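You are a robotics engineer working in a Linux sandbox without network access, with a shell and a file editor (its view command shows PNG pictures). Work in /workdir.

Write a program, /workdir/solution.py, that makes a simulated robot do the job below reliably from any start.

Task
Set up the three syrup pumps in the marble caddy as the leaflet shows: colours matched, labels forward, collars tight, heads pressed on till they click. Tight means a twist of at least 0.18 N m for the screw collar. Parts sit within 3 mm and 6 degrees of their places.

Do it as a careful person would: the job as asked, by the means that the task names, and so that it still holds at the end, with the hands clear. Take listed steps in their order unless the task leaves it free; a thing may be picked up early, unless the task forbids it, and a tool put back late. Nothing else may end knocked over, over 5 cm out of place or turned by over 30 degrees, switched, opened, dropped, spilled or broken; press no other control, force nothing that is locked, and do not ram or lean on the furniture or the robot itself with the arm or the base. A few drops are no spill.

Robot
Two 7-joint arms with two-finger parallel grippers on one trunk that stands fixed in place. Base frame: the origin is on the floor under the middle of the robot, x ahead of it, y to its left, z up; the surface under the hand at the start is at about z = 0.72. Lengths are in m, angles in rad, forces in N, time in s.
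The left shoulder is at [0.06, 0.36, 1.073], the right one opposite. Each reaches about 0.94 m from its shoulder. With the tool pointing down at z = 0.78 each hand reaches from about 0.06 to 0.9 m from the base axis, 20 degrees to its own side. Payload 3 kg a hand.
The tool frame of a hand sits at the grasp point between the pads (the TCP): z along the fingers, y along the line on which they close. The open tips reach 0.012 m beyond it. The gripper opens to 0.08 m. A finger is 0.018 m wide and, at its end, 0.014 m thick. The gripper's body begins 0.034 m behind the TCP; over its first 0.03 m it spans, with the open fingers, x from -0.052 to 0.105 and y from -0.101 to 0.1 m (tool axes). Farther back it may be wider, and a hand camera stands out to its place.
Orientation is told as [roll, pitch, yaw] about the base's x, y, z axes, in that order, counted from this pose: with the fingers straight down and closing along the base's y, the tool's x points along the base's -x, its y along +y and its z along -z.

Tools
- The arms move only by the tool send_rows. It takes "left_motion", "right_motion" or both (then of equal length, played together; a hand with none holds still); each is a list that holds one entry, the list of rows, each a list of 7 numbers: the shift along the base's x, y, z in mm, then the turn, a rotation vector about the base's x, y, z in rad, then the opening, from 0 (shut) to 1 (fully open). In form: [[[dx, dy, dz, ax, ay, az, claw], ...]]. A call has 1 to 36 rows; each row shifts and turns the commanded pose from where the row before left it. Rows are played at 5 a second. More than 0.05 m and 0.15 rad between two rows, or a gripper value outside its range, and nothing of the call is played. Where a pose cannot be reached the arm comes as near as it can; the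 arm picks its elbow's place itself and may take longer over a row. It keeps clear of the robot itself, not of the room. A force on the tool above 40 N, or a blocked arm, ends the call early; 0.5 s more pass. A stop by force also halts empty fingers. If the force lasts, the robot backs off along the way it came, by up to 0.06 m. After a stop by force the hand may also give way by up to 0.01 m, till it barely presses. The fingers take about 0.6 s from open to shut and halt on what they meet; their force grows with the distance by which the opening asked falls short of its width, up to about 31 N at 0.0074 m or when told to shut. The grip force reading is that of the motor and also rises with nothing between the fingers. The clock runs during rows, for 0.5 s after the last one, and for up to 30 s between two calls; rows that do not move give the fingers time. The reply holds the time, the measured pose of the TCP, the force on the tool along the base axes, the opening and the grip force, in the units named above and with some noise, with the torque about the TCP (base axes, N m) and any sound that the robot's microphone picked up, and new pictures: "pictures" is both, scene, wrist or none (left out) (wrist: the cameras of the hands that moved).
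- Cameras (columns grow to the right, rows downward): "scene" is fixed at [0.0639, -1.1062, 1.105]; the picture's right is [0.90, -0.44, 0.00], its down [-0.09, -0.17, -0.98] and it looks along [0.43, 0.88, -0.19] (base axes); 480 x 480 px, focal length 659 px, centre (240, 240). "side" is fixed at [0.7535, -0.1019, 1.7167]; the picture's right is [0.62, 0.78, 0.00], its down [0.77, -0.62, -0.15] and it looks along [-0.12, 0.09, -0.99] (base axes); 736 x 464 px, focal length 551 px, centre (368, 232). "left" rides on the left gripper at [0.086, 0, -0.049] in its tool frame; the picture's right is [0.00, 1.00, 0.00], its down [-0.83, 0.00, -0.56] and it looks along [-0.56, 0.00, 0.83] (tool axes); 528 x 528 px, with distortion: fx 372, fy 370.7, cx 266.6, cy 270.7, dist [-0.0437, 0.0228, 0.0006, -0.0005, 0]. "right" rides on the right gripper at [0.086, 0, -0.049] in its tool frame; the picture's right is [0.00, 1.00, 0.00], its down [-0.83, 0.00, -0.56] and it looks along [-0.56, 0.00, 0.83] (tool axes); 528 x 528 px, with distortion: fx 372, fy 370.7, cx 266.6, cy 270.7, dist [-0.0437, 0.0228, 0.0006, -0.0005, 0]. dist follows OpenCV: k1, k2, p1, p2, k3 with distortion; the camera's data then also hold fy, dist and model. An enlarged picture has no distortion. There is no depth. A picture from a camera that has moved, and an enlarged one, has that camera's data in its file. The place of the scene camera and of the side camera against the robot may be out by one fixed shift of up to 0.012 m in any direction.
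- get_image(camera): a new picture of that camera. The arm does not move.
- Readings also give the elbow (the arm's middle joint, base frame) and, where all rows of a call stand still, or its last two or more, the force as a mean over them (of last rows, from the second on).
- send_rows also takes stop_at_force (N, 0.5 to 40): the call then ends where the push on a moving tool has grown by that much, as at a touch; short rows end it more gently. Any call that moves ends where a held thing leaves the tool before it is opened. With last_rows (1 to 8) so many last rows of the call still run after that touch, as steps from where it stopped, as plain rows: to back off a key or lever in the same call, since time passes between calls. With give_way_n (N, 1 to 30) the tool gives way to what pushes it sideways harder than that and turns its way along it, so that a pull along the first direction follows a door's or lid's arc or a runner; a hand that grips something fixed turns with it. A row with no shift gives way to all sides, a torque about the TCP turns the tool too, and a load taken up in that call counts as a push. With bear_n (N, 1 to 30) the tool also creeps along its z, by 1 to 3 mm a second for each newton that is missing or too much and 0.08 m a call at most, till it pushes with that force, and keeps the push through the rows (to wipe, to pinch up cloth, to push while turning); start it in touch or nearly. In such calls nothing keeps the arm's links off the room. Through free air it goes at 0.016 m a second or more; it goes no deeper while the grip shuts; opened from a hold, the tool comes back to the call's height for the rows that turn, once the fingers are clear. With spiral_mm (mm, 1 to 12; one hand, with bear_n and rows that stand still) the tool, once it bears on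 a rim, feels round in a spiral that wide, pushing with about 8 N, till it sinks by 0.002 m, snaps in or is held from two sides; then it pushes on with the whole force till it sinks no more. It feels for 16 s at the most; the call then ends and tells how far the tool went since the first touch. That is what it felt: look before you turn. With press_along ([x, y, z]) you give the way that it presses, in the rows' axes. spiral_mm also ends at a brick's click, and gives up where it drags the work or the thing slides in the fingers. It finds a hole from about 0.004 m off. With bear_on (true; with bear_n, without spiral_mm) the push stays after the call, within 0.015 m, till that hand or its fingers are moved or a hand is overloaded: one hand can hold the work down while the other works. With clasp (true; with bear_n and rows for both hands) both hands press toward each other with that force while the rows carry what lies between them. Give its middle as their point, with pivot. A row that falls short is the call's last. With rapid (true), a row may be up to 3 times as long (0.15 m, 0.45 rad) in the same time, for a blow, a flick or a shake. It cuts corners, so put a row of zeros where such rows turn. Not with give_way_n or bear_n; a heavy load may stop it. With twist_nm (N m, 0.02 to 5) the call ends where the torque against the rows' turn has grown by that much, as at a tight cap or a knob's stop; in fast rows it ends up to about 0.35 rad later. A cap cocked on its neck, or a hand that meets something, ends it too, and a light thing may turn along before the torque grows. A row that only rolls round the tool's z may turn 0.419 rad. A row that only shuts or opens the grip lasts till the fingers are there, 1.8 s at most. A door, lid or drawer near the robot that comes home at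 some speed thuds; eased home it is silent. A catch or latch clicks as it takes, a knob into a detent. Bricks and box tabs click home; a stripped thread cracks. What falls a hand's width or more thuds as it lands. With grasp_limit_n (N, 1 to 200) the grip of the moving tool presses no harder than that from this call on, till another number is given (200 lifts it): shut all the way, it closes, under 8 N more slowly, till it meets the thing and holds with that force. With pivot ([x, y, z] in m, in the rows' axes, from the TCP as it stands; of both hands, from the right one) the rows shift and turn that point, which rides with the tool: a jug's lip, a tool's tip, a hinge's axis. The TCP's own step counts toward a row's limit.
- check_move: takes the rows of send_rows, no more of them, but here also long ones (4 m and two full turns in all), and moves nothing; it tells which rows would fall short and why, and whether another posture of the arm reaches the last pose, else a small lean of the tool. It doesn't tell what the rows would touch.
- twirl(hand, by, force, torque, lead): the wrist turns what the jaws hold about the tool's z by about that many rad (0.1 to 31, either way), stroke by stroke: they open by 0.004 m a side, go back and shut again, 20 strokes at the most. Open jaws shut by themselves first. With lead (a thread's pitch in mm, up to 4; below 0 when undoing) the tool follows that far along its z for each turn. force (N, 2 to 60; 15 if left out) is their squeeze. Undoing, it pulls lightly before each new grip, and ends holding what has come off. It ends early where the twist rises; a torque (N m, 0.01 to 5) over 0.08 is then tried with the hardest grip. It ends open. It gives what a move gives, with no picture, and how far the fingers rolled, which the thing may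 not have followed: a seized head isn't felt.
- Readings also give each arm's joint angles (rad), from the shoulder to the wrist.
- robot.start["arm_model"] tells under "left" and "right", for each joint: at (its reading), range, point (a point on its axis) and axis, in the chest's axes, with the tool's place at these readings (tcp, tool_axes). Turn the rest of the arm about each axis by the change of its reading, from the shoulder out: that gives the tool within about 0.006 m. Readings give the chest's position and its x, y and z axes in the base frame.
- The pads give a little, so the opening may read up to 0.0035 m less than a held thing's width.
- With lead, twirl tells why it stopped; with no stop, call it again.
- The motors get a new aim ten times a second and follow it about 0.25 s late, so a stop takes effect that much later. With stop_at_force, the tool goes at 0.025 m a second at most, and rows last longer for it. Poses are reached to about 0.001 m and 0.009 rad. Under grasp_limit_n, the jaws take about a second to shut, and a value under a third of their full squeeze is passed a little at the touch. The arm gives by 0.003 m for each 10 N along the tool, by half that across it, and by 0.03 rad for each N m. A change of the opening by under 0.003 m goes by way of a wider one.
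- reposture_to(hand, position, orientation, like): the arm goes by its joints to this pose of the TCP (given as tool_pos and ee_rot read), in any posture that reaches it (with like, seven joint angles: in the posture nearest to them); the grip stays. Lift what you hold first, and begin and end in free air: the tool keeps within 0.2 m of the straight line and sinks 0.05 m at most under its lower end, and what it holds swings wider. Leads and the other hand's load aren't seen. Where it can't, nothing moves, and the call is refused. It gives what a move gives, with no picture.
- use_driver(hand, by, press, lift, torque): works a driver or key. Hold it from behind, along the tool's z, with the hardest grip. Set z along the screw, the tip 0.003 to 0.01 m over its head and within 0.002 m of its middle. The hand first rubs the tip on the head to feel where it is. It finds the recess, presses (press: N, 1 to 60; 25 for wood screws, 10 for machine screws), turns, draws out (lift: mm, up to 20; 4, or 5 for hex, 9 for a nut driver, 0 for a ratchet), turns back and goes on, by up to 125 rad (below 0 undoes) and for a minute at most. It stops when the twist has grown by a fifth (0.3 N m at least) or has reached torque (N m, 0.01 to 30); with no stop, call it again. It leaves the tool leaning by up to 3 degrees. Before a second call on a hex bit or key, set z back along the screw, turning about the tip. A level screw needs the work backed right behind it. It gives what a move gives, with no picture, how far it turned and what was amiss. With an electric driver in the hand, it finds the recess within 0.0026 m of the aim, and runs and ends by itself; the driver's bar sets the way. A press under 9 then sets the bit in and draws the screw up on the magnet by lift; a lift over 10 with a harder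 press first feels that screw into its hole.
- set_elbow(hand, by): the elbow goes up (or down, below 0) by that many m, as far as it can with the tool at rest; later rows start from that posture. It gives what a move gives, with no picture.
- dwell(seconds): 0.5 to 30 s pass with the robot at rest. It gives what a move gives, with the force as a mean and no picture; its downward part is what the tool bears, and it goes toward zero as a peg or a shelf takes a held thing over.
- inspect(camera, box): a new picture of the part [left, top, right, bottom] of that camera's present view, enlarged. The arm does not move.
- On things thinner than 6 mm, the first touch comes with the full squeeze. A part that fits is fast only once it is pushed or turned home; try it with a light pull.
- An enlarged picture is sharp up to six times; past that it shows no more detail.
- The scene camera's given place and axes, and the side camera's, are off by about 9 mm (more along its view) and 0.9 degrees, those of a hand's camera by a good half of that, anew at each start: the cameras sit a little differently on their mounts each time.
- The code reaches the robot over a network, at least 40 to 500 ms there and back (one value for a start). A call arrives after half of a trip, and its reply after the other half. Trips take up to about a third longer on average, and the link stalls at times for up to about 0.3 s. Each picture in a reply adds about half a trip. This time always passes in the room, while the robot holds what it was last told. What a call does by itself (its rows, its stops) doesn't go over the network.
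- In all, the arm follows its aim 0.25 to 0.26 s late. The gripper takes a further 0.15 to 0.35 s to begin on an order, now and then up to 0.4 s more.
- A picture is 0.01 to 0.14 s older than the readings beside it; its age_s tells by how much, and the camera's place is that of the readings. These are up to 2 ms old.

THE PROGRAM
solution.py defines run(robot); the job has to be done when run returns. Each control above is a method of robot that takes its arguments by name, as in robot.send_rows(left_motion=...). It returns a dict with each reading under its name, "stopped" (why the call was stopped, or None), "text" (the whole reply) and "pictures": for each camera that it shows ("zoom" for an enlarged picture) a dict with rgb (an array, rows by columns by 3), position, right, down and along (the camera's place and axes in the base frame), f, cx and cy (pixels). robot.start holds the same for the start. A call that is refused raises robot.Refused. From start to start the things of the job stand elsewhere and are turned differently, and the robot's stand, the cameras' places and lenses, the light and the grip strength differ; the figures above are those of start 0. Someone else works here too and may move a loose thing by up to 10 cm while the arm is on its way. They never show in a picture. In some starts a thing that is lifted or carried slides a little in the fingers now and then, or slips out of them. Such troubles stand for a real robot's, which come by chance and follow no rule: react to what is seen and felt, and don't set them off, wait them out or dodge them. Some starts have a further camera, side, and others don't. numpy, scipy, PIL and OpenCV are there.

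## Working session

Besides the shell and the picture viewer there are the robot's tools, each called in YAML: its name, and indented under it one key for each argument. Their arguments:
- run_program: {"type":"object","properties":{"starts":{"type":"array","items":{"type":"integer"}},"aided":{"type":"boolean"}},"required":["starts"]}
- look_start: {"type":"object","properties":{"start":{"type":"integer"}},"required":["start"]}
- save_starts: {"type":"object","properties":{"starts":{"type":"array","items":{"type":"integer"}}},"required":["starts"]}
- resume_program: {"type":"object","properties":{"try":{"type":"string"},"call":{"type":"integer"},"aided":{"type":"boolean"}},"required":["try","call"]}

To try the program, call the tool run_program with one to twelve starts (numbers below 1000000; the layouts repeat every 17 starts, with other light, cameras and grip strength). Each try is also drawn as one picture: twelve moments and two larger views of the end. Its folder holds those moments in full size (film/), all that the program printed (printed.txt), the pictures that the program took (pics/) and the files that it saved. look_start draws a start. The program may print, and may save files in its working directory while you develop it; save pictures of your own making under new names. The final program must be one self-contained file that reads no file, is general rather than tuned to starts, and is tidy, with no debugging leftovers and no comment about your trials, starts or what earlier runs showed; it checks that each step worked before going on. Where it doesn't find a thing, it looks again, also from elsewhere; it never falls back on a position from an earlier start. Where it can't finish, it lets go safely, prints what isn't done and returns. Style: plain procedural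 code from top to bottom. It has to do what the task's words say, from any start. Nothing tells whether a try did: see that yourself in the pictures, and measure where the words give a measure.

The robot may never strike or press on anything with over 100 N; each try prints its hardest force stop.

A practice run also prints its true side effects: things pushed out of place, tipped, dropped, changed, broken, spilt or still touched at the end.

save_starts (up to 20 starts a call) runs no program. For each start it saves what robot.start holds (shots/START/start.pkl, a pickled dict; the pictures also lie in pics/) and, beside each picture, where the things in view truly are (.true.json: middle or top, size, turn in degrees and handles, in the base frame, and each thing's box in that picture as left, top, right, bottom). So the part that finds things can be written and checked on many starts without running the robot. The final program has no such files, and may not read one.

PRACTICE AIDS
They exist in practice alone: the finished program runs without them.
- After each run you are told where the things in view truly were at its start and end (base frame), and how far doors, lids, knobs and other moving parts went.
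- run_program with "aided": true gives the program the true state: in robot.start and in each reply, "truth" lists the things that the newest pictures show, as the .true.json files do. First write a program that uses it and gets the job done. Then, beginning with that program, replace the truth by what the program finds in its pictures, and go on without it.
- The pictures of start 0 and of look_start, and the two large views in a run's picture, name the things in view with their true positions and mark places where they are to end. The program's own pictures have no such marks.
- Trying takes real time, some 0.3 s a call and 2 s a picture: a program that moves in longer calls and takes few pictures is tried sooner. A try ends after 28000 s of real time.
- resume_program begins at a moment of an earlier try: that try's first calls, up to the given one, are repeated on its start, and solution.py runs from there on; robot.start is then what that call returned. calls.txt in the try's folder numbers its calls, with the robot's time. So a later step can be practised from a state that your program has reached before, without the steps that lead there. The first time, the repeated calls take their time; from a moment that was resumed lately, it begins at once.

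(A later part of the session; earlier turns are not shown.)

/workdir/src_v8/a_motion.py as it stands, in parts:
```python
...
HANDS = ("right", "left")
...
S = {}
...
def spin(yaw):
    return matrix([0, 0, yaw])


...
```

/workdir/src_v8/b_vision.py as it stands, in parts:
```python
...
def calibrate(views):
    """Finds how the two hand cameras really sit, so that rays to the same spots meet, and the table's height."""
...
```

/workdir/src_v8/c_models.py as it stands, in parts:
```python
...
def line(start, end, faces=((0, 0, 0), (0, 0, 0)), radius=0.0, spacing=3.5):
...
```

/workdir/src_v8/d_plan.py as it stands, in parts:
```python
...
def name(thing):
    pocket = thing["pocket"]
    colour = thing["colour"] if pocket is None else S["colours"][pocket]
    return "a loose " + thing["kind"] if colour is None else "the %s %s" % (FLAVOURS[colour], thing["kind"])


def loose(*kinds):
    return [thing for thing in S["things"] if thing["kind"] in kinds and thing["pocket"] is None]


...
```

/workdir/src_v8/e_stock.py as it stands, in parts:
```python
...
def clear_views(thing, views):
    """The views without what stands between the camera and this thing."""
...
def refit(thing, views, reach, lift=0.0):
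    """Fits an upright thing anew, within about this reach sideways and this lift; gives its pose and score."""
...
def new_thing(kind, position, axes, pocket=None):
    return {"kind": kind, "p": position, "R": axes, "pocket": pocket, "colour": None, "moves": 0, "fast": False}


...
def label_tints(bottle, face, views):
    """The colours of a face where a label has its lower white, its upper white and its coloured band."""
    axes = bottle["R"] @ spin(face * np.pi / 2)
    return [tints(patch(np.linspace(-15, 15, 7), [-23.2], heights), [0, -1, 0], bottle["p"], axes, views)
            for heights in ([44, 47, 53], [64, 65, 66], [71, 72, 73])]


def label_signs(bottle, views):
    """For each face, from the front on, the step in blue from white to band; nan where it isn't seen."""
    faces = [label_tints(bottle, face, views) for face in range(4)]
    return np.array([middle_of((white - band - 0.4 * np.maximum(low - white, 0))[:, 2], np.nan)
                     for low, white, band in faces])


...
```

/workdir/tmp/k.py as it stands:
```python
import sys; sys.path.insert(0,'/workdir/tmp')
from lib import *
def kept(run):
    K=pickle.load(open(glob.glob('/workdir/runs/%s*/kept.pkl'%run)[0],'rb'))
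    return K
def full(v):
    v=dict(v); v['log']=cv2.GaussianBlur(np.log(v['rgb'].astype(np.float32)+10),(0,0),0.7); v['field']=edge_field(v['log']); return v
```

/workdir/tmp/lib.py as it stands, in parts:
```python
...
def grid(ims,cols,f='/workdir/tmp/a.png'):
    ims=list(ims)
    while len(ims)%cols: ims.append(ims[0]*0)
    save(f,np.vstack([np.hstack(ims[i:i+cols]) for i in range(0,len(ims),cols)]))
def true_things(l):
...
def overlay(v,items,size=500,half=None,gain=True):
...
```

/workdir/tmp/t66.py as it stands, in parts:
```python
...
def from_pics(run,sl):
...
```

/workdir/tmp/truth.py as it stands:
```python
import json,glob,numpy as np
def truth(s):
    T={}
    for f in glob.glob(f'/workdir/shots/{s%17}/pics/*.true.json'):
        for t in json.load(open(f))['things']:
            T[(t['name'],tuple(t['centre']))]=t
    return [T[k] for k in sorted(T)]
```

run_program:
  starts: [110,111,112,113,114,115,116]

```text
start 110: the program ran to its end; ended at 1392 s after 720 calls; force stops 0; side effects: none; picture: runs/047_start110/film.png
truly, at the start (base frame, m): marble syrup caddy middle [0.629, -0.034, 0.737], turned -94.0 degrees; square chocolate bottle middle [0.764, 0.027, 0.784], turned -132.0 degrees; brown neck ring middle [0.52, -0.012, 0.724], turned -66.0 degrees; syrup pump middle [0.497, 0.197, 0.801], turned -91.0 degrees; square caramel bottle middle [0.395, -0.016, 0.784], turned -69.0 degrees; orange neck ring middle [0.63, -0.259, 0.724], turned -22.0 degrees; syrup pump middle [0.562, 0.197, 0.801], turned -91.0 degrees; square vanilla bottle middle [0.408, 0.122, 0.784], turned 117.0 degrees; yellow neck ring middle [0.75, -0.146, 0.724], turned -160.0 degrees; syrup pump middle [0.627, 0.196, 0.801],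 turned -91.0 degrees; screw collar middle [0.522, -0.197, 0.729], turned 86.0 degrees; pump head middle [0.448, -0.304, 0.732], turned 60.0 degrees; screw collar middle [0.599, -0.344, 0.729], turned 105.0 degrees; pump head middle [0.751, -0.284, 0.732], turned 165.0 degrees; screw collar middle [0.715, -0.353, 0.729], turned 12.0 degrees; pump head middle [0.434, -0.106, 0.732], turned -11.0 degrees
truly, at the end (base frame, m): marble syrup caddy middle [0.63, -0.034, 0.737], turned -94.0 degrees; square chocolate bottle middle [0.635, 0.051, 0.794], turned -95.0 degrees; brown neck ring middle [0.635, 0.052, 0.834], turned 8.0 degrees; syrup pump middle [0.625, -0.119, 0.819], turned -142.0 degrees; square caramel bottle middle [0.63, -0.034, 0.794], turned 84.0 degrees; orange neck ring middle [0.629, -0.034, 0.834], turned -4.0 degrees; syrup pump middle [0.635, 0.051, 0.819], turned -131.0 degrees; square vanilla bottle middle [0.624, -0.119, 0.794], turned -96.0 degrees; yellow neck ring middle [0.624, -0.119, 0.834], turned -117.0 degrees; syrup pump middle [0.63, -0.033, 0.819], turned -163.0 degrees; screw collar middle [0.624, -0.119, 0.853], turned 77.0 degrees; pump head middle [0.612, -0.118, 0.89], turned -93.0 degrees; screw collar middle [0.63, -0.034, 0.853], turned -142.0 degrees; pump head middle [0.623, 0.052, 0.89], turned -93.0 degrees; screw collar middle [0.635, 0.051, 0.853], turned 128.0 degrees; pump head middle [0.617, -0.033, 0.89], turned -93.0 degrees
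the vanilla collar has twice stopped the hand at 0.25 N m
the caramel collar has twice stopped the hand at 0.25 N m
the chocolate collar has twice stopped the hand at 0.25 N m
the caramel head has clicked home
the chocolate head has clicked home
the vanilla head has clicked home

start 111: the program ran to its end; ended at 2678 s after 1189 calls; force stops 0; side effects: none; picture: runs/047_start111/film.png
truly, at the start (base frame, m): marble syrup caddy middle [0.539, -0.025, 0.737], turned 164.0 degrees; square chocolate bottle middle [0.837, 0.15, 0.784], turned 1.0 degrees; brown neck ring middle [0.834, -0.203, 0.724], turned 104.0 degrees; syrup pump middle [0.552, 0.185, 0.801], turned -88.0 degrees; square caramel bottle middle [0.733, 0.087, 0.784], turned 65.0 degrees; orange neck ring middle [0.834, 0.002, 0.724], turned -30.0 degrees; syrup pump middle [0.617, 0.187, 0.801], turned -88.0 degrees; square vanilla bottle middle [0.729, -0.029, 0.784], turned 158.0 degrees; yellow neck ring middle [0.635, -0.227, 0.724], turned 24.0 degrees; syrup pump middle [0.682, 0.19, 0.801], turned -88.0 degrees; screw collar middle [0.846, -0.352, 0.729], turned 132.0 degrees; pump head middle [0.581, -0.139, 0.732], turned -78.0 degrees; screw collar middle [0.484, -0.221, 0.729], turned 54.0 degrees; pump head middle [0.699, -0.352, 0.732], turned 103.0 degrees; screw collar middle [0.74, -0.228, 0.729], turned 26.0 degrees; pump head middle [0.814, -0.095, 0.732], turned 111.0 degrees
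truly, at the end (base frame, m): marble syrup caddy middle [0.539, -0.025, 0.737], turned 164.0 degrees; square chocolate bottle middle [0.621, -0.049, 0.794], turned 162.0 degrees; brown neck ring middle [0.621, -0.048, 0.834], turned -158.0 degrees; syrup pump middle [0.458, -0.001, 0.819], turned -104.0 degrees; square caramel bottle middle [0.539, -0.025, 0.794], turned 162.0 degrees; orange neck ring middle [0.539, -0.025, 0.834], turned 29.0 degrees; syrup pump middle [0.62, -0.049, 0.819], turned -95.0 degrees; square vanilla bottle middle [0.457, -0.001, 0.794], turned 162.0 degrees; yellow neck ring middle [0.457, -0.001, 0.834], turned 72.0 degrees; syrup pump middle [0.539, -0.024, 0.819], turned -108.0 degrees; screw collar middle [0.621, -0.049, 0.853], turned -147.0 degrees; pump head middle [0.624, -0.037, 0.89], turned 164.0 degrees; screw collar middle [0.457, -0.001, 0.853], turned 88.0 degrees; pump head middle [0.461, 0.011, 0.89], turned 164.0 degrees; screw collar middle [0.539, -0.025, 0.853], turned 69.0 degrees; pump head middle [0.543, -0.012, 0.89], turned 164.0 degrees
stopped in row 5 (left hand): the held thing left the tool; the commanded pose is now the measured one
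a loose head isn't where it was
the left hand can't reach its place
stopped in row 4 (left hand): the held thing left the tool; the commanded pose is now the measured one
the vanilla collar has twice stopped the hand at 0.25 N m
the caramel collar has twice stopped the hand at 0.25 N m
the chocolate collar has twice stopped the hand at 0.25 N m
the caramel head has clicked home
the chocolate head has clicked home
the vanilla head has clicked home

start 112: the program ran to its end; ended at 1651 s after 807 calls; force stops 0; side effects: none; picture: runs/047_start112/film.png
truly, at the start (base frame, m): marble syrup caddy middle [0.658, -0.061, 0.737], turned -81.0 degrees; square chocolate bottle middle [0.815, 0.003, 0.784], turned -32.0 degrees; brown neck ring middle [0.806, -0.326, 0.724], turned 175.0 degrees; syrup pump middle [0.624, 0.203, 0.801], turned -90.0 degrees; square caramel bottle middle [0.45, 0.073, 0.784], turned 5.0 degrees; orange neck ring middle [0.519, 0.056, 0.724], turned 53.0 degrees; syrup pump middle [0.689, 0.203, 0.801], turned -90.0 degrees; square vanilla bottle middle [0.622, 0.125, 0.784], turned -115.0 degrees; yellow neck ring middle [0.748, -0.252, 0.724], turned -48.0 degrees; syrup pump middle [0.754, 0.204, 0.801], turned -90.0 degrees; screw collar middle [0.604, -0.259, 0.729], turned -14.0 degrees; pump head middle [0.601, -0.344, 0.732], turned -15.0 degrees; screw collar middle [0.528, -0.137, 0.729], turned -176.0 degrees; pump head middle [0.829, -0.259, 0.732], turned 39.0 degrees; screw collar middle [0.817, 0.115, 0.729], turned 73.0 degrees; pump head middle [0.778, -0.117, 0.732], turned 163.0 degrees
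truly, at the end (base frame, m): marble syrup caddy middle [0.658, -0.061, 0.737], turned -81.0 degrees; square chocolate bottle middle [0.645, 0.023, 0.794], turned -84.0 degrees; brown neck ring middle [0.646, 0.023, 0.834], turned -22.0 degrees; syrup pump middle [0.645, 0.023, 0.819], turned -136.0 degrees; square caramel bottle middle [0.658, -0.061, 0.794], turned -83.0 degrees; orange neck ring middle [0.659, -0.061, 0.834], turned 97.0 degrees; syrup pump middle [0.671, -0.146, 0.819], turned -90.0 degrees; square vanilla bottle middle [0.671, -0.145, 0.794], turned -83.0 degrees; yellow neck ring middle [0.67, -0.145, 0.834], turned -70.0 degrees; syrup pump middle [0.658, -0.061, 0.819], turned -137.0 degrees; screw collar middle [0.671, -0.145, 0.853], turned -17.0 degrees; pump head middle [0.633, 0.021, 0.89], turned -81.0 degrees; screw collar middle [0.645, 0.023, 0.853], turned -176.0 degrees; pump head middle [0.645, -0.063, 0.89], turned -81.0 degrees; screw collar middle [0.658, -0.061, 0.853], turned -15.0 degrees; pump head middle [0.658, -0.148, 0.89], turned -80.0 degrees
the caramel collar has twice stopped the hand at 0.25 N m
the vanilla collar has twice stopped the hand at 0.25 N m
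the chocolate collar has twice stopped the hand at 0.25 N m
the vanilla head has clicked home
the caramel head has clicked home
the chocolate head has clicked home

start 113: the program ran to its end; ended at 1575 s after 758 calls; force stops 0; side effects: none; picture: runs/047_start113/film.png
truly, at the start (base frame, m): marble syrup caddy middle [0.683, -0.07, 0.737], turned -89.0 degrees; square chocolate bottle middle [0.752, 0.122, 0.784], turned 143.0 degrees; brown neck ring middle [0.657, 0.123, 0.724], turned -1.0 degrees; syrup pump middle [0.63, 0.203, 0.801], turned -90.0 degrees; square caramel bottle middle [0.78, -0.003, 0.784], turned -2.0 degrees; orange neck ring middle [0.535, -0.276, 0.724], turned 163.0 degrees; syrup pump middle [0.695, 0.203, 0.801], turned -90.0 degrees; square vanilla bottle middle [0.823, -0.081, 0.784], turned -134.0 degrees; yellow neck ring middle [0.58, -0.025, 0.724], turned 1.0 degrees; syrup pump middle [0.76, 0.203, 0.801], turned -90.0 degrees; screw collar middle [0.655, -0.308, 0.729], turned -5.0 degrees; pump head middle [0.827, -0.159, 0.732], turned 37.0 degrees; screw collar middle [0.441, -0.04, 0.729], turned -80.0 degrees; pump head middle [0.57, -0.342, 0.732], turned -70.0 degrees; screw collar middle [0.826, -0.329, 0.729], turned 75.0 degrees; pump head middle [0.778, -0.255, 0.732], turned 13.0 degrees
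truly, at the end (base frame, m): marble syrup caddy middle [0.683, -0.069, 0.737], turned -89.0 degrees; square chocolate bottle middle [0.682, 0.016, 0.794], turned -90.0 degrees; brown neck ring middle [0.682, 0.016, 0.834], turned -17.0 degrees; syrup pump middle [0.686, -0.154, 0.819], turned -110.0 degrees; square caramel bottle middle [0.683, -0.069, 0.794], turned -91.0 degrees; orange neck ring middle [0.684, -0.07, 0.834], turned 157.0 degrees; syrup pump middle [0.681, 0.016, 0.819], turned -134.0 degrees; square vanilla bottle middle [0.686, -0.154, 0.794], turned -89.0 degrees; yellow neck ring middle [0.685, -0.154, 0.834], turned 46.0 degrees; syrup pump middle [0.683, -0.07, 0.819], turned -86.0 degrees; screw collar middle [0.686, -0.154, 0.853], turned 90.0 degrees; pump head middle [0.669, 0.015, 0.89], turned -88.0 degrees; screw collar middle [0.682, 0.016, 0.853], turned -75.0 degrees; screw collar middle [0.683, -0.069, 0.853], turned 105.0 degrees; pump head middle [0.673, -0.155, 0.89], turned -89.0 degrees; dark post middle [0.592, -0.476, 0.786], turned -90.0 degrees
the chocolate collar has twice stopped the hand at 0.25 N m
the vanilla collar has twice stopped the hand at 0.25 N m
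the caramel collar has twice stopped the hand at 0.25 N m
the chocolate head has clicked home
the vanilla head has clicked home
the caramel head has clicked home

start 114: the program ran to its end; ended at 1422 s after 748 calls; force stops 0; side effects: none; picture: runs/047_start114/film.png
truly, at the start (base frame, m): marble syrup caddy middle [0.658, 0.02, 0.737], turned -95.0 degrees; square chocolate bottle middle [0.766, 0.105, 0.784], turned -141.0 degrees; brown neck ring middle [0.476, -0.018, 0.724], turned 96.0 degrees; syrup pump middle [0.53, 0.24, 0.801], turned -95.0 degrees; square caramel bottle middle [0.796, 0.205, 0.784], turned -132.0 degrees; orange neck ring middle [0.448, 0.08, 0.724], turned -65.0 degrees; syrup pump middle [0.595, 0.234, 0.801], turned -95.0 degrees; square vanilla bottle middle [0.488, 0.15, 0.784], turned -176.0 degrees; yellow neck ring middle [0.556, 0.116, 0.724], turned 163.0 degrees; syrup pump middle [0.659, 0.229, 0.801], turned -95.0 degrees; screw collar middle [0.542, -0.076, 0.729], turned -158.0 degrees; pump head middle [0.445, -0.136, 0.732], turned 50.0 degrees; screw collar middle [0.562, -0.196, 0.729], turned -111.0 degrees; pump head middle [0.763, -0.217, 0.732], turned -68.0 degrees; screw collar middle [0.745, -0.034, 0.729], turned 92.0 degrees; pump head middle [0.645, -0.172, 0.732], turned 129.0 degrees
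truly, at the end (base frame, m): marble syrup caddy middle [0.658, 0.02, 0.737], turned -95.0 degrees; square chocolate bottle middle [0.665, 0.105, 0.794], turned -97.0 degrees; brown neck ring middle [0.665, 0.105, 0.834], turned 126.0 degrees; syrup pump middle [0.665, 0.105, 0.819], turned -152.0 degrees; square caramel bottle middle [0.658, 0.02, 0.794], turned -96.0 degrees; orange neck ring middle [0.659, 0.02, 0.834], turned -62.0 degrees; syrup pump middle [0.658, 0.02, 0.819], turned -152.0 degrees; square vanilla bottle middle [0.652, -0.065, 0.794], turned -96.0 degrees; yellow neck ring middle [0.651, -0.064, 0.834], turned 82.0 degrees; syrup pump middle [0.652, -0.065, 0.819], turned -121.0 degrees; screw collar middle [0.665, 0.105, 0.853], turned 133.0 degrees; pump head middle [0.646, 0.021, 0.89], turned -94.0 degrees; screw collar middle [0.652, -0.065, 0.853], turned -83.0 degrees; pump head middle [0.639, -0.064, 0.89], turned -94.0 degrees; screw collar middle [0.658, 0.02, 0.853], turned 156.0 degrees; pump head middle [0.652, 0.106, 0.89], turned -94.0 degrees
the caramel collar has twice stopped the hand at 0.25 N m
the chocolate collar has twice stopped the hand at 0.25 N m
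the vanilla collar has twice stopped the hand at 0.25 N m
the vanilla head has clicked home
the caramel head has clicked home
the chocolate head has clicked home

start 115: the program ran to its end; ended at 1922 s after 865 calls; force stops 0; side effects: none; picture: runs/047_start115/film.png
truly, at the start (base frame, m): marble syrup caddy middle [0.701, 0.052, 0.737], turned 99.0 degrees; square chocolate bottle middle [0.81, 0.253, 0.784], turned 29.0 degrees; brown neck ring middle [0.522, -0.197, 0.724], turned 161.0 degrees; syrup pump middle [0.582, 0.229, 0.801], turned -88.0 degrees; square caramel bottle middle [0.389, 0.144, 0.784], turned -175.0 degrees; orange neck ring middle [0.785, -0.127, 0.724], turned -27.0 degrees; syrup pump middle [0.647, 0.231, 0.801], turned -88.0 degrees; square vanilla bottle middle [0.563, -0.06, 0.784], turned 46.0 degrees; yellow neck ring middle [0.592, 0.128, 0.724], turned -111.0 degrees; syrup pump middle [0.711, 0.233, 0.801], turned -88.0 degrees; screw collar middle [0.592, -0.272, 0.729], turned 61.0 degrees; pump head middle [0.872, -0.261, 0.732], turned 33.0 degrees; screw collar middle [0.416, 0.059, 0.729], turned 83.0 degrees; pump head middle [0.568, 0.043, 0.732], turned -44.0 degrees; screw collar middle [0.713, -0.185, 0.729], turned -129.0 degrees; pump head middle [0.68, -0.316, 0.732], turned 112.0 degrees
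truly, at the end (base frame, m): marble syrup caddy middle [0.701, 0.052, 0.737], turned 99.0 degrees; square chocolate bottle middle [0.715, -0.032, 0.794], turned 97.0 degrees; brown neck ring middle [0.715, -0.032, 0.834], turned 165.0 degrees; syrup pump middle [0.688, 0.136, 0.819], turned -119.0 degrees; square caramel bottle middle [0.701, 0.052, 0.794], turned 96.0 degrees; orange neck ring middle [0.701, 0.052, 0.834], turned 30.0 degrees; syrup pump middle [0.702, 0.051, 0.819], turned -148.0 degrees; square vanilla bottle middle [0.688, 0.135, 0.794], turned 97.0 degrees; yellow neck ring middle [0.689, 0.136, 0.834], turned 42.0 degrees; syrup pump middle [0.714, -0.032, 0.819], turned -88.0 degrees; screw collar middle [0.715, -0.032, 0.853], turned -161.0 degrees; pump head middle [0.701, 0.138, 0.89], turned 98.0 degrees; screw collar middle [0.688, 0.135, 0.853], turned 91.0 degrees; pump head middle [0.727, -0.03, 0.89], turned 99.0 degrees; screw collar middle [0.701, 0.052, 0.853], turned 150.0 degrees; pump head middle [0.714, 0.053, 0.89], turned 98.0 degrees
the vanilla collar has twice stopped the hand at 0.25 N m
a loose collar isn't where it was
the caramel collar has twice stopped the hand at 0.25 N m
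the chocolate collar has twice stopped the hand at 0.25 N m
the chocolate head has clicked home
the caramel head has clicked home
the vanilla head has clicked home

start 116: the program ran to its end; ended at 1442 s after 716 calls; force stops 0; side effects: none; picture: runs/047_start116/film.png
truly, at the start (base frame, m): marble syrup caddy middle [0.655, -0.055, 0.737], turned -90.0 degrees; square chocolate bottle middle [0.558, 0.049, 0.784], turned 16.0 degrees; brown neck ring middle [0.386, -0.329, 0.724], turned -154.0 degrees; syrup pump middle [0.604, 0.172, 0.801], turned -89.0 degrees; square caramel bottle middle [0.757, -0.053, 0.784], turned 28.0 degrees; orange neck ring middle [0.418, 0.055, 0.724], turned -79.0 degrees; syrup pump middle [0.669, 0.174, 0.801], turned -89.0 degrees; square vanilla bottle middle [0.766, 0.043, 0.784], turned -67.0 degrees; yellow neck ring middle [0.468, 0.133, 0.724], turned 132.0 degrees; syrup pump middle [0.734, 0.175, 0.801], turned -89.0 degrees; screw collar middle [0.551, -0.252, 0.729], turned -73.0 degrees; pump head middle [0.597, -0.328, 0.732], turned 165.0 degrees; screw collar middle [0.774, -0.149, 0.729], turned 91.0 degrees; pump head middle [0.487, -0.175, 0.732], turned -167.0 degrees; screw collar middle [0.576, -0.057, 0.729], turned 47.0 degrees; pump head middle [0.692, -0.337, 0.732], turned -52.0 degrees
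truly, at the end (base frame, m): marble syrup caddy middle [0.655, -0.055, 0.737], turned -90.0 degrees; square chocolate bottle middle [0.655, 0.03, 0.794], turned -92.0 degrees; brown neck ring middle [0.656, 0.03, 0.834], turned -127.0 degrees; syrup pump middle [0.655, -0.055, 0.819], turned -109.0 degrees; square caramel bottle middle [0.655, -0.055, 0.794], turned -92.0 degrees; orange neck ring middle [0.655, -0.055, 0.834], turned -106.0 degrees; syrup pump middle [0.655, -0.14, 0.819], turned -104.0 degrees; square vanilla bottle middle [0.655, -0.14, 0.794], turned -92.0 degrees; yellow neck ring middle [0.655, -0.14, 0.834], turned 155.0 degrees; syrup pump middle [0.655, 0.03, 0.819], turned -105.0 degrees; screw collar middle [0.655, -0.14, 0.853], turned -86.0 degrees; pump head middle [0.643, -0.14, 0.89], turned -90.0 degrees; screw collar middle [0.655, 0.03, 0.853], turned 130.0 degrees; pump head middle [0.642, 0.03, 0.89], turned -89.0 degrees; screw collar middle [0.655, -0.055, 0.853], turned 76.0 degrees; pump head middle [0.642, -0.055, 0.89], turned -89.0 degrees
the vanilla collar has twice stopped the hand at 0.25 N m
the chocolate collar has twice stopped the hand at 0.25 N m
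the caramel collar has twice stopped the hand at 0.25 N m
the chocolate head has clicked home
the caramel head has clicked home
the vanilla head has clicked home
```

```bash
cd /workdir/tmp; export OMP_NUM_THREADS=1 OPENBLAS_NUM_THREADS=1; cat > t69.py <<'EOF'
from t66 import *
import lib
run='047_start110'
S.update(mount=dict.fromkeys(HANDS,np.zeros(6)),table=0.72,things=[],held=None,hand='left',colours=[0,1,2])
V=from_pics(run,slice(0,40)); calibrate(V); S['table']=0.72
X=from_pics(run,slice(40,45))
print([(v['hand'],v['tool'][0]) for v in X])
S['things']=[dict(new_thing(q['kind'],q['p'],spin(q['yaw'])),colour=q['colour']) for q in true_things(8)]
for b in loose('bottle'):
    p,R,s=refit(b,V[::2],0.003,0.001); b.update(p=np.r_[p[:2],0.72],R=R)
    print(name(b),'%.2f'%s,label_signs(b,clear_views(b,V)),[label_signs(b,clear_views(b,[x])) for x in X[:3]])
b=[t for t in loose('bottle') if t['colour']==1][0]; C=clear_views(b,V+X); ims=[]
for face in range(4):
    low,white,band=label_tints(b,face,C); ok=np.nonzero(np.isfinite((low+white+band)[:,0]))[0]
    for i in ok: print(face,i,low[i],white[i],band[i],'%.2f'%(white-band-0.4*np.maximum(low-white,0))[i,2])
    if face in (0,2):
        m=np.vstack([line((-15,-23.2,z),(15,-23.2,z)) for z in (20,65,72,100)])
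        ims+=[overlay(C[i],[(m,b['p'],b['R']@spin(face*np.pi/2))],260) for i in ok[::max(1,len(ok)//5)][:5]]
grid(ims,5)
EOF
python t69.py
```

```text
[('left', array([0.41, 0.12, 0.92])), ('left', array([0.41, 0.12, 0.87])), ('left', array([ 0.62, -0.12,  0.91])), ('left', array([ 0.62, -0.12,  0.88])), ('left', array([ 0.62, -0.12,  0.9 ]))]
the caramel bottle 1.09 [  nan -0.08 -0.08   nan] [array([nan, nan, nan, nan]), array([nan, nan, nan, nan]), array([nan, nan, nan, nan])]
the chocolate bottle 1.10 [ 1.03 -0.03  0.   -0.06] [array([nan, nan, nan, nan]), array([nan, nan, nan, nan]), array([nan, nan, nan, nan])]
the vanilla bottle 1.22 [ 0.51 -0.01   nan -0.  ] [array([nan, nan, nan, nan]), array([0.51,  nan,  nan,  nan]), array([nan, nan, nan, nan])]
1 1 [4.48 4.15 3.9 ] [4.42 3.99 3.61] [4.43 3.97 3.58] -0.09
1 12 [4.42 3.94 3.6 ] [4.49 4.   3.61] [4.55 4.1  3.69] -0.08
1 13 [4.31 3.84 3.48] [4.35 3.86 3.47] [4.36 3.87 3.49] -0.03
2 32 [4.56 4.45 4.36] [4.53 4.37 4.26] [4.29 4.01 3.78] 0.44
2 33 [4.42 4.22 4.04] [4.23 3.87 3.54] [4.36 4.13 3.94] -0.60
```

View /workdir/tmp/a.png

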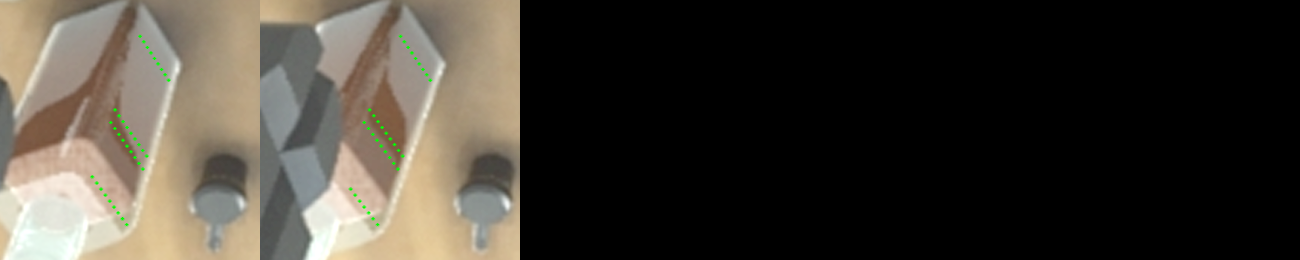

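View /workdir/runs/047_start113/film.png

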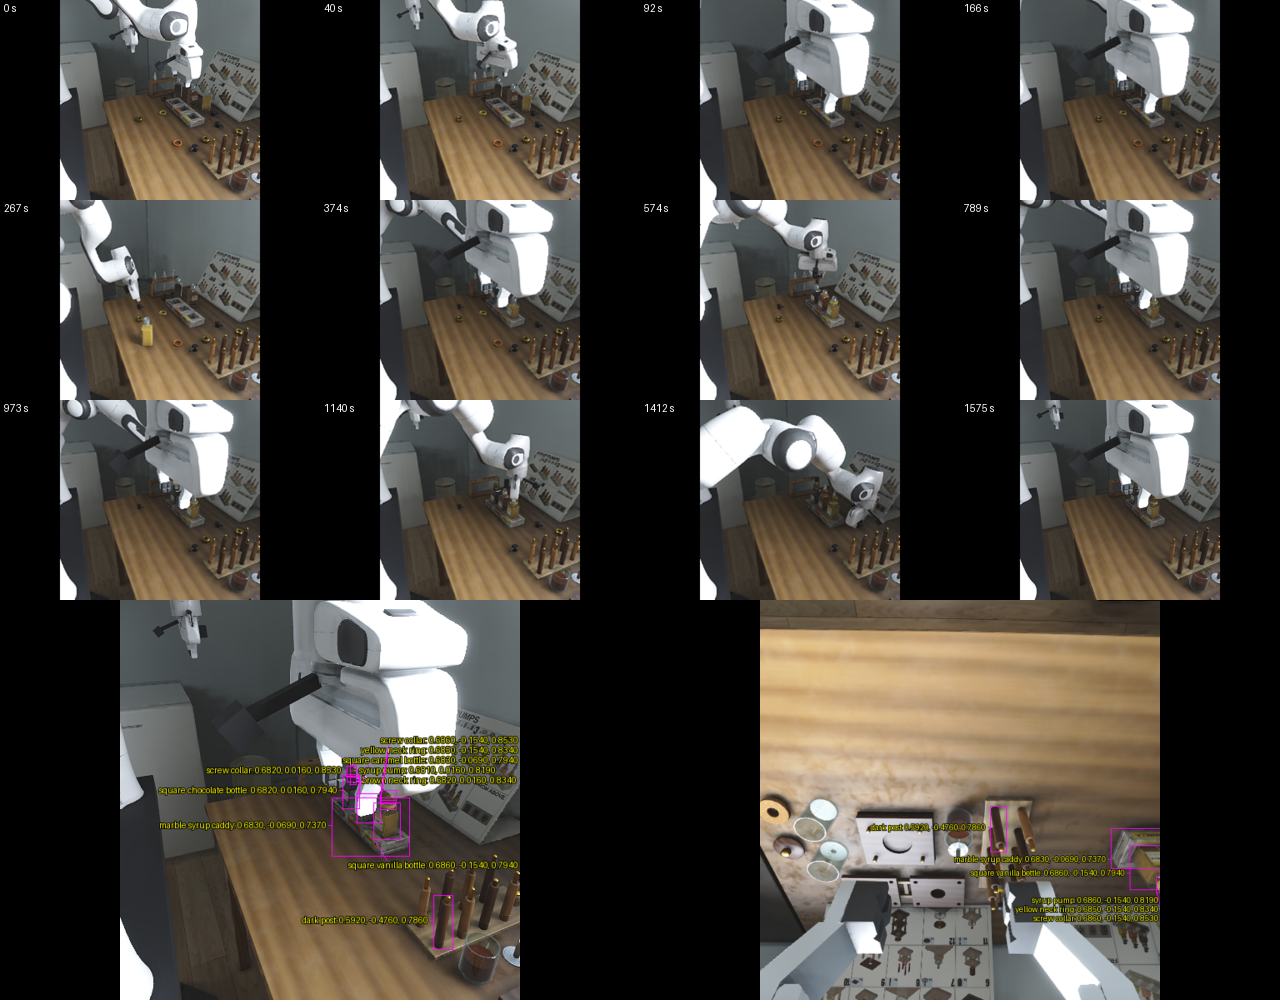

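```bash
cd /workdir; grep -n "def label_signs" -A75 src/e_stock.py; cat tmp/t69.py
```

```text
161:def label_signs(bottle, views):
162-    """For each face, from the front on, the step in blue from white to band; nan where it isn't seen."""
163-    faces = [label_tints(bottle, face, views) for face in range(4)]
164-    return np.array([middle_of((white - band - 0.4 * np.maximum(low - white, 0))[:, 2], np.nan)
165-                     for low, white, band in faces])
166-
167-
168-def read_label(bottle, views):
169-    """Makes the labelled face the bottle's front, looking at doubtful faces from close by; gives the band's shade."""
170-    views = clear_views(bottle, views)
171-    signs = np.nan_to_num(label_signs(bottle, views), nan=0.1)
172-    for face in np.argsort(-signs):
173-        note("  label", signs)
174-        second, best = np.sort(signs)[-2:]
175-        if best > 0.27 and best - second > 0.2:
176-            break
177-        outward = -(bottle["R"] @ spin(face * np.pi / 2))[:, 1]
178-        close = clear_views(bottle, view_from(bottle["p"] + UP * 0.065 + outward * 0.023, outward))
179-        new_signs = label_signs(bottle, close)
180-        signs, views = np.where(np.isfinite(new_signs), new_signs, signs), views + close
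181-    bottle["R"] = bottle["R"] @ spin(signs.argmax() * np.pi / 2)
182-    low, _, band = label_tints(bottle, 0, views)
183-    red, green, blue = (band - low).T
184-    return middle_of(red, -0.35), math.atan2(middle_of(red - green, 0.1), middle_of(green - blue, 0.3))
185-
186-
187-def check_stacks(stacked, old_caddy, views):
188-    """Takes the parts already fitted along with the caddy, and forgets those that are no longer on their stack."""
189-    turn = S["caddy"]["R"] @ old_caddy["R"].T
190-    shifted = np.linalg.norm(S["caddy"]["p"] - old_caddy["p"]) + 0.1 * abs(heading(turn)) > 0.003
191-    for thing in stacked:
192-        if shifted:
193-            thing.update(p=S["caddy"]["p"] + turn @ (thing["p"] - old_caddy["p"]), R=turn @ thing["R"])
194-    S["things"] += stacked
195-    for pocket in range(3):
196-        for thing in filter(None, [placed(kind, pocket) for kind in STEPS[::-1]]):
197-            score = refit(thing, views, 0.002, 0.002)[2]
198-            note("  stack", name(thing), "%.2f" % score)
199-            if score > PRESENT:
200-                break
201-            S["things"] = others(thing)
202-
203-
204-def find_parts(views):
205-    """Finds the caddy and a loose part for each empty place."""
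206-    stacked, old_caddy = [thing for thing in S["things"] if thing["pocket"] is not None], S["caddy"]
207-    S["things"] = []
208-    if find(["caddy"], 1, views[::2]):
209-        raise Trouble("the caddy is not to be seen")
210-    S["caddy"] = S["things"][0]
211-    if stacked and S["caddy"]["R"][:, 0] @ old_caddy["R"][:, 0] < 0:
212-        S["caddy"]["R"] = S["caddy"]["R"] @ spin(np.pi)
213-    if S["extent"] is None:
214-        S["table"] = refit(S["caddy"], views, 0.001, 0.002)[0][2]
215-        S["caddy"]["p"][2] = S["table"]
216-        S["colours"] = pocket_colours(views)
217-    check_stacks(stacked, old_caddy or S["caddy"], views[::2])
218-    for kind in ("bottle", "pump", "collar", "ring", "head"):
219-        missing, mistakable = len(empty_pockets(kind)), S["hold"] and kind in FASTENED
220-        for kinds in [[kind] + postures(kind)] if mistakable else [[kind], postures(kind)]:
221-            missing = missing and find(kinds, missing, views[::2])
222-        if missing > 1 or (missing and not find_in_place(kind, views[::2])):
223-            raise Trouble("a %s is not to be seen" % kind)
224-
225-
226-def read_colours(views):
227-    for kind, measure in (("ring", ring_shade), ("bottle", read_label)):
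228-        shades = [measure(thing, views) for thing in loose(kind)]
229-        wanted = [S["colours"][pocket] for pocket in empty_pockets(kind)]
230-        for thing, colour in zip(loose(kind), sort_colours(shades, wanted)):
231-            thing["colour"] = colour
232-
233-
234-def find_clutter(views):
235-    """The raised points that belong to no known thing; lying glass throws false ones farther than the rest does."""
236-    points, top = raised_points(views, S["table"]), height_map(S["things"], clutter=False)
from t66 import *
import lib
run='047_start110'
S.update(mount=dict.fromkeys(HANDS,np.zeros(6)),table=0.72,things=[],held=None,hand='left',colours=[0,1,2])
V=from_pics(run,slice(0,40)); calibrate(V); S['table']=0.72
X=from_pics(run,slice(40,45))
print([(v['hand'],v['tool'][0]) for v in X])
S['things']=[dict(new_thing(q['kind'],q['p'],spin(q['yaw'])),colour=q['colour']) for q in true_things(8)]
for b in loose('bottle'):
    p,R,s=refit(b,V[::2],0.003,0.001); b.update(p=np.r_[p[:2],0.72],R=R)
    print(name(b),'%.2f'%s,label_signs(b,clear_views(b,V)),[label_signs(b,clear_views(b,[x])) for x in X[:3]])
b=[t for t in loose('bottle') if t['colour']==1][0]; C=clear_views(b,V+X); ims=[]
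for face in range(4):
    low,white,band=label_tints(b,face,C); ok=np.nonzero(np.isfinite((low+white+band)[:,0]))[0]
    for i in ok: print(face,i,low[i],white[i],band[i],'%.2f'%(white-band-0.4*np.maximum(low-white,0))[i,2])
    if face in (0,2):
        m=np.vstack([line((-15,-23.2,z),(15,-23.2,z)) for z in (20,65,72,100)])
        ims+=[overlay(C[i],[(m,b['p'],b['R']@spin(face*np.pi/2))],260) for i in ok[::max(1,len(ok)//5)][:5]]
grid(ims,5)
```

```bash
cd /workdir; grep -n "read_label\|label_signs\|label" src/*.py | head -40; cat runs/*start110/printed.txt | head -40; ls runs/*start110/pics | head -60
```

```text
src/e_stock.py:154:def label_tints(bottle, face, views):
src/e_stock.py:155:    """The colours of a face where a label has its lower white, its upper white and its coloured band."""
src/e_stock.py:161:def label_signs(bottle, views):
src/e_stock.py:163:    faces = [label_tints(bottle, face, views) for face in range(4)]
src/e_stock.py:168:def read_label(bottle, views):
src/e_stock.py:169:    """Makes the labelled face the bottle's front, looking at doubtful faces from close by; gives the band's shade."""
src/e_stock.py:171:    signs = np.nan_to_num(label_signs(bottle, views), nan=0.1)
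src/e_stock.py:173:        note("  label", signs)
src/e_stock.py:179:        new_signs = label_signs(bottle, close)
src/e_stock.py:182:    low, _, band = label_tints(bottle, 0, views)
src/e_stock.py:227:    for kind, measure in (("ring", ring_shade), ("bottle", read_label)):
the vanilla collar has twice stopped the hand at 0.25 N m
the caramel collar has twice stopped the hand at 0.25 N m
the chocolate collar has twice stopped the hand at 0.25 N m
the caramel head has clicked home
the chocolate head has clicked home
the vanilla head has clicked home
000_left.json
000_left.png
000_right.json
000_right.png
000_scene.json
000_scene.png
000_side.json
000_side.png
005_right.json
005_right.png
006_right.json
006_right.png
007_right.json
007_right.png
009_right.json
009_right.png
010_right.json
010_right.png
011_right.json
011_right.png
013_right.json
013_right.png
014_right.json
014_right.png
016_right.json
016_right.png
017_right.json
017_right.png
019_right.json
019_right.png
021_right.json
021_right.png
022_right.json
022_right.png
024_right.json
024_right.png
025_right.json
025_right.png
026_right.json
026_right.png
028_right.json
028_right.png
030_right.json
030_right.png
031_right.json
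031_right.png
032_right.json
032_right.png
039_left.json
039_left.png
041_left.json
041_left.png
042_left.json
042_left.png
044_left.json
044_left.png
045_left.json
045_left.png
046_left.json
046_left.png
```

```bash
cd /workdir; sed -n 60,166p src/e_stock.py; grep -n "def view_from" -A32 src/*.py; grep -n "def middle_of" -A8 src/*.py; cat tmp/t66.py | head -40; cd tmp; export OMP_NUM_THREADS=1 OPENBLAS_NUM_THREADS=1; time python t69.py; nproc; ls ../runs | tail -30
```

```text
    return {"kind": kind, "p": position, "R": axes, "pocket": pocket, "colour": None, "moves": 0, "fast": False}


def find(kinds, number, views):
    """Adds the likeliest things of these kinds that are where nothing known is; gives how many are still missing."""
    def vacant(thing):
        return height_map(S["things"], clutter=False)[cells(solids(thing)[0].mean(0))] == 0

    fits = []
    for kind in kinds:
        z = S["table"] + (RACK_FLOOR if kind == "pump" else 0)
        for position, axes in candidates(kind, views, z, AREA, 3 if kind == "caddy" else 10):
            if vacant(new_thing(kind, position, axes)):
                position, axes, score = refit(new_thing(kind, position, axes), views, 0.003, 0.001)
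                fits.append((score, new_thing(kind, np.r_[position[:2], z], axes)))
        note("  find", kind, np.array(sorted((score for score, thing in fits if thing["kind"] == kind), reverse=True)))
    for score, thing in sorted(fits, key=lambda pair: -pair[0]):
        if number and score > FOUND[thing["kind"]] and vacant(thing):
            S["things"].append(thing)
            number -= 1
    return number


def find_in_place(kind, views):
    """Adds a dropped part that has fallen into an empty place; tells whether there is one."""
    for pocket in empty_pockets(kind):
        thing = new_thing(kind, over(kind, pocket, REST[kind]), S["caddy"]["R"], pocket)
        note("  in place", kind, pocket, "%.2f" % refit(thing, views, 0.002, 0.001)[2])
        if support(kind, pocket) and refit(thing, views, 0.002, 0.001)[2] > FOUND[kind]:
            S["things"].append(thing)
            return True
    return False


def middle_of(values, otherwise):
    values = values[np.isfinite(values)]
    return np.median(values) if len(values) else otherwise


def shade(inside, around):
    """How light and warm a colour is against its surroundings, and how far its hue is from yellow toward red."""
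    if np.isnan(inside).all():
        raise Trouble("a colour is not to be seen")
    red, green, blue = inside.T
    return (middle_of(red - blue, 0) + 2 * middle_of(red - around[:, 0], 0),
            math.atan2(middle_of(red - green, 0), middle_of(green - blue, 0)))


def ring_shade(ring, views):
    views = clear_views(ring, views)
    return shade(*(tints(circle(z, radius)[:, :3], UP, ring["p"], ring["R"], views)
                   for z, radius in ((9, 16.5), (0, 30))))


def sort_colours(shades, colours):
    """Shares out the colours: chocolate is the darkest, and of the others vanilla is the yellower."""
    left, result = list(range(len(shades))), [1] * len(shades)
    note("  shades", np.array(shades).ravel())
    for colour, measure in ((0, 0), (2, 1)):
        if colour in colours:
            chosen = min(left, key=lambda i: shades[i][measure])
            result[chosen] = colour
            left.remove(chosen)
    return result


def pocket_colours(views):
    """The colours of the strips in front of the caddy's pockets."""
    caddy = S["caddy"]
    views, strip = clear_views(caddy, views), np.linspace(-18, 18, 7)
    shades = [shade(*(tints(patch(x + strip, [y], [34]), UP, caddy["p"], caddy["R"], views) for y in (-33, 33)))
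              for x in POCKETS]
    return sort_colours(shades, range(3))


def view_from(point, outward):
    """Takes a picture of a point from above and from the given side."""
    position = np.r_[(point + 0.05 * outward)[:2], S["table"] + 0.22]
    pitches, yaws = (grid.ravel() for grid in np.meshgrid(PITCHES, YAWS))
    axes = tool_frames(pitches, yaws)
    sight = position + axes @ CAMERA_PLACE - point
    sight /= np.linalg.norm(sight, axis=1)[:, None]
    awkward = (pitches / 0.4) ** 2 - 12 * sight @ outward + 30 * (1 + (sight * (axes @ CAMERA_AXIS)).sum(1))
    maps = obstacles(others())
    costs = np.array([pose_costs(hand, position + 0 * sight, axes, yaws, 0.08, maps) + awkward + (hand != S["hand"])
                      for hand in HANDS])
    h, best = np.unravel_index(costs.argmin(), costs.shape)
    if costs.min() == np.inf:
        return []
    hand = HANDS[h]
    angles = [0, pitches[best], unwind(hand, position, yaws[best])]
    return [make_view(hand, travel(hand, position, angles, rest=3, pictures="wrist"))]


def label_tints(bottle, face, views):
    """The colours of a face where a label has its lower white, its upper white and its coloured band."""
    axes = bottle["R"] @ spin(face * np.pi / 2)
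    return [tints(patch(np.linspace(-15, 15, 7), [-23.2], heights), [0, -1, 0], bottle["p"], axes, views)
            for heights in ([44, 47, 53], [64, 65, 66], [71, 72, 73])]


def label_signs(bottle, views):
    """For each face, from the front on, the step in blue from white to band; nan where it isn't seen."""
    faces = [label_tints(bottle, face, views) for face in range(4)]
    return np.array([middle_of((white - band - 0.4 * np.maximum(low - white, 0))[:, 2], np.nan)
                     for low, white, band in faces])

src/e_stock.py:135:def view_from(point, outward):
src/e_stock.py-136-    """Takes a picture of a point from above and from the given side."""
src/e_stock.py-137-    position = np.r_[(point + 0.05 * outward)[:2], S["table"] + 0.22]
src/e_stock.py-138-    pitches, yaws = (grid.ravel() for grid in np.meshgrid(PITCHES, YAWS))
src/e_stock.py-139-    axes = tool_frames(pitches, yaws)
src/e_stock.py-140-    sight = position + axes @ CAMERA_PLACE - point
src/e_stock.py-141-    sight /= np.linalg.norm(sight, axis=1)[:, None]
src/e_stock.py-142-    awkward = (pitches / 0.4) ** 2 - 12 * sight @ outward + 30 * (1 + (sight * (axes @ CAMERA_AXIS)).sum(1))
src/e_stock.py-143-    maps = obstacles(others())
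src/e_stock.py-144-    costs = np.array([pose_costs(hand, position + 0 * sight, axes, yaws, 0.08, maps) + awkward + (hand != S["hand"])
src/e_stock.py-145-                      for hand in HANDS])
src/e_stock.py-146-    h, best = np.unravel_index(costs.argmin(), costs.shape)
src/e_stock.py-147-    if costs.min() == np.inf:
src/e_stock.py-148-        return []
src/e_stock.py-149-    hand = HANDS[h]
src/e_stock.py-150-    angles = [0, pitches[best], unwind(hand, position, yaws[best])]
src/e_stock.py-151-    return [make_view(hand, travel(hand, position, angles, rest=3, pictures="wrist"))]
src/e_stock.py-152-
src/e_stock.py-153-
src/e_stock.py-154-def label_tints(bottle, face, views):
src/e_stock.py-155-    """The colours of a face where a label has its lower white, its upper white and its coloured band."""
src/e_stock.py-156-    axes = bottle["R"] @ spin(face * np.pi / 2)
src/e_stock.py-157-    return [tints(patch(np.linspace(-15, 15, 7), [-23.2], heights), [0, -1, 0], bottle["p"], axes, views)
src/e_stock.py-158-            for heights in ([44, 47, 53], [64, 65, 66], [71, 72, 73])]
src/e_stock.py-159-
src/e_stock.py-160-
src/e_stock.py-161-def label_signs(bottle, views):
src/e_stock.py-162-    """For each face, from the front on, the step in blue from white to band; nan where it isn't seen."""
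src/e_stock.py-163-    faces = [label_tints(bottle, face, views) for face in range(4)]
src/e_stock.py-164-    return np.array([middle_of((white - band - 0.4 * np.maximum(low - white, 0))[:, 2], np.nan)
src/e_stock.py-165-                     for low, white, band in faces])
src/e_stock.py-166-
src/e_stock.py-167-
src/e_stock.py:94:def middle_of(values, otherwise):
src/e_stock.py-95-    values = values[np.isfinite(values)]
src/e_stock.py-96-    return np.median(values) if len(values) else otherwise
src/e_stock.py-97-
src/e_stock.py-98-
src/e_stock.py-99-def shade(inside, around):
src/e_stock.py-100-    """How light and warm a colour is against its surroundings, and how far its hue is from yellow toward red."""
src/e_stock.py-101-    if np.isnan(inside).all():
src/e_stock.py-102-        raise Trouble("a colour is not to be seen")
from k import *
import json
CT=Rotation.from_matrix(np.array([[0,1,0],[-0.829,0,-0.559],[-0.559,0,0.829]]).T).as_matrix()
def from_pics(run,sl):
    fs=sorted(glob.glob('/workdir/runs/%s/pics/*.json'%run),key=lambda f:int(os.path.basename(f).split('_')[0]))
    fs=[f for f in fs if not os.path.basename(f).startswith('000_')][sl]
    V=[]
    for f in fs:
        j=json.load(open(f)); h=f[:-5].split('_')[-1]; j['rgb']=cv2.imread(f[:-4]+'png')[...,::-1].copy()
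        R=Rotation.from_matrix(np.column_stack([j['right'],j['down'],j['along']])).as_matrix(); T=R@CT.T
        V.append(make_view(h,{'pictures':{h:j},h+'_tool_pos':np.array(j['position'])-T@CAMERA_PLACE,h+'_ee_rot':Rotation.from_matrix(T@TOOL_DOWN).as_euler('xyz'),h+'_gripper_width':0.08}))
    return V
def setup(run,k=0):
    c='/workdir/tmp/%s.mount'%run
    S.update(mount=dict.fromkeys(HANDS,np.zeros(6)),table=0.72,things=[],held=None,hand='left',colours=[0,1,2])
    if os.path.exists(c): S['mount']=pickle.load(open(c,'rb'))
    V=from_pics(run,slice(-40*(k+1),-40*k or None))
    if not os.path.exists(c): calibrate(V); print(S['table'],S['mount']); pickle.dump(S['mount'],open(c,'wb')); S['table']=0.72
    return V
if __name__=='__main__':
    V=setup(sys.argv[1])
    if '108' in sys.argv[1]:
        res=[]
        for t in (0.3,0.45,0.6):
          for dy in (-0.008,0,0.008):
            R=matrix([t,0,0]); p=np.array([0.874,0.2+dy,0.826])-R[:,2]*0.073
            p,R,s=fit(SIDE_VIEWS['pump'],p,R,V[::2],[0.008,0.008,0.006,0.1,0.1,0]); p,R,s=fit(SIDE_VIEWS['pump'],p,R,V[::2],[0.002,0.002,0.003,0.02,0.02,0]); res.append((s,p,R)); print('%.2f'%s,p*1000,R[:,2],'%.3f'%np.arccos(R[2,2]))
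        s,p,R=max(res,key=lambda r:r[0]); m=SIDE_VIEWS['pump']
        print('top model',match(MODELS['pump'],p,R,V[::2]))
        order=sorted(V[::2],key=lambda v:-len(edge_pixels(m,p,R,v)[0])+200*np.linalg.norm(v['p']-p))
        grid([overlay(v,[(m,p,R)],330) for v in order[:4]],4)
[('left', array([0.41, 0.12, 0.92])), ('left', array([0.41, 0.12, 0.87])), ('left', array([ 0.62, -0.12,  0.91])), ('left', array([ 0.62, -0.12,  0.88])), ('left', array([ 0.62, -0.12,  0.9 ]))]
the caramel bottle 1.09 [  nan -0.08 -0.08   nan] [array([nan, nan, nan, nan]), array([nan, nan, nan, nan]), array([nan, nan, nan, nan])]
the chocolate bottle 1.10 [ 1.03 -0.03  0.   -0.06] [array([nan, nan, nan, nan]), array([nan, nan, nan, nan]), array([nan, nan, nan, nan])]
the vanilla bottle 1.22 [ 0.51 -0.01   nan -0.  ] [array([nan, nan, nan, nan]), array([0.51,  nan,  nan,  nan]), array([nan, nan, nan, nan])]
1 1 [4.48 4.15 3.9 ] [4.42 3.99 3.61] [4.43 3.97 3.58] -0.09
1 12 [4.42 3.94 3.6 ] [4.49 4.   3.61] [4.55 4.1  3.69] -0.08
1 13 [4.31 3.84 3.48] [4.35 3.86 3.47] [4.36 3.87 3.49] -0.03
2 32 [4.56 4.45 4.36] [4.53 4.37 4.26] [4.29 4.01 3.78] 0.44
2 33 [4.42 4.22 4.04] [4.23 3.87 3.54] [4.36 4.13 3.94] -0.60
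1
040_start15
040_start3
040_start8
041_start0
041_start14
041_start15
042_start0
043_start100
043_start101
043_start102
043_start96
043_start97
043_start98
043_start99
044_start103
044_start104
044_start105
044_start106
044_start107
044_start108
044_start109
045_start108
046_start108
047_start110
047_start111
047_start112
047_start113
047_start114
047_start115
047_start116
real	0m8.555s
user	0m8.387s
sys	0m0.976s
```

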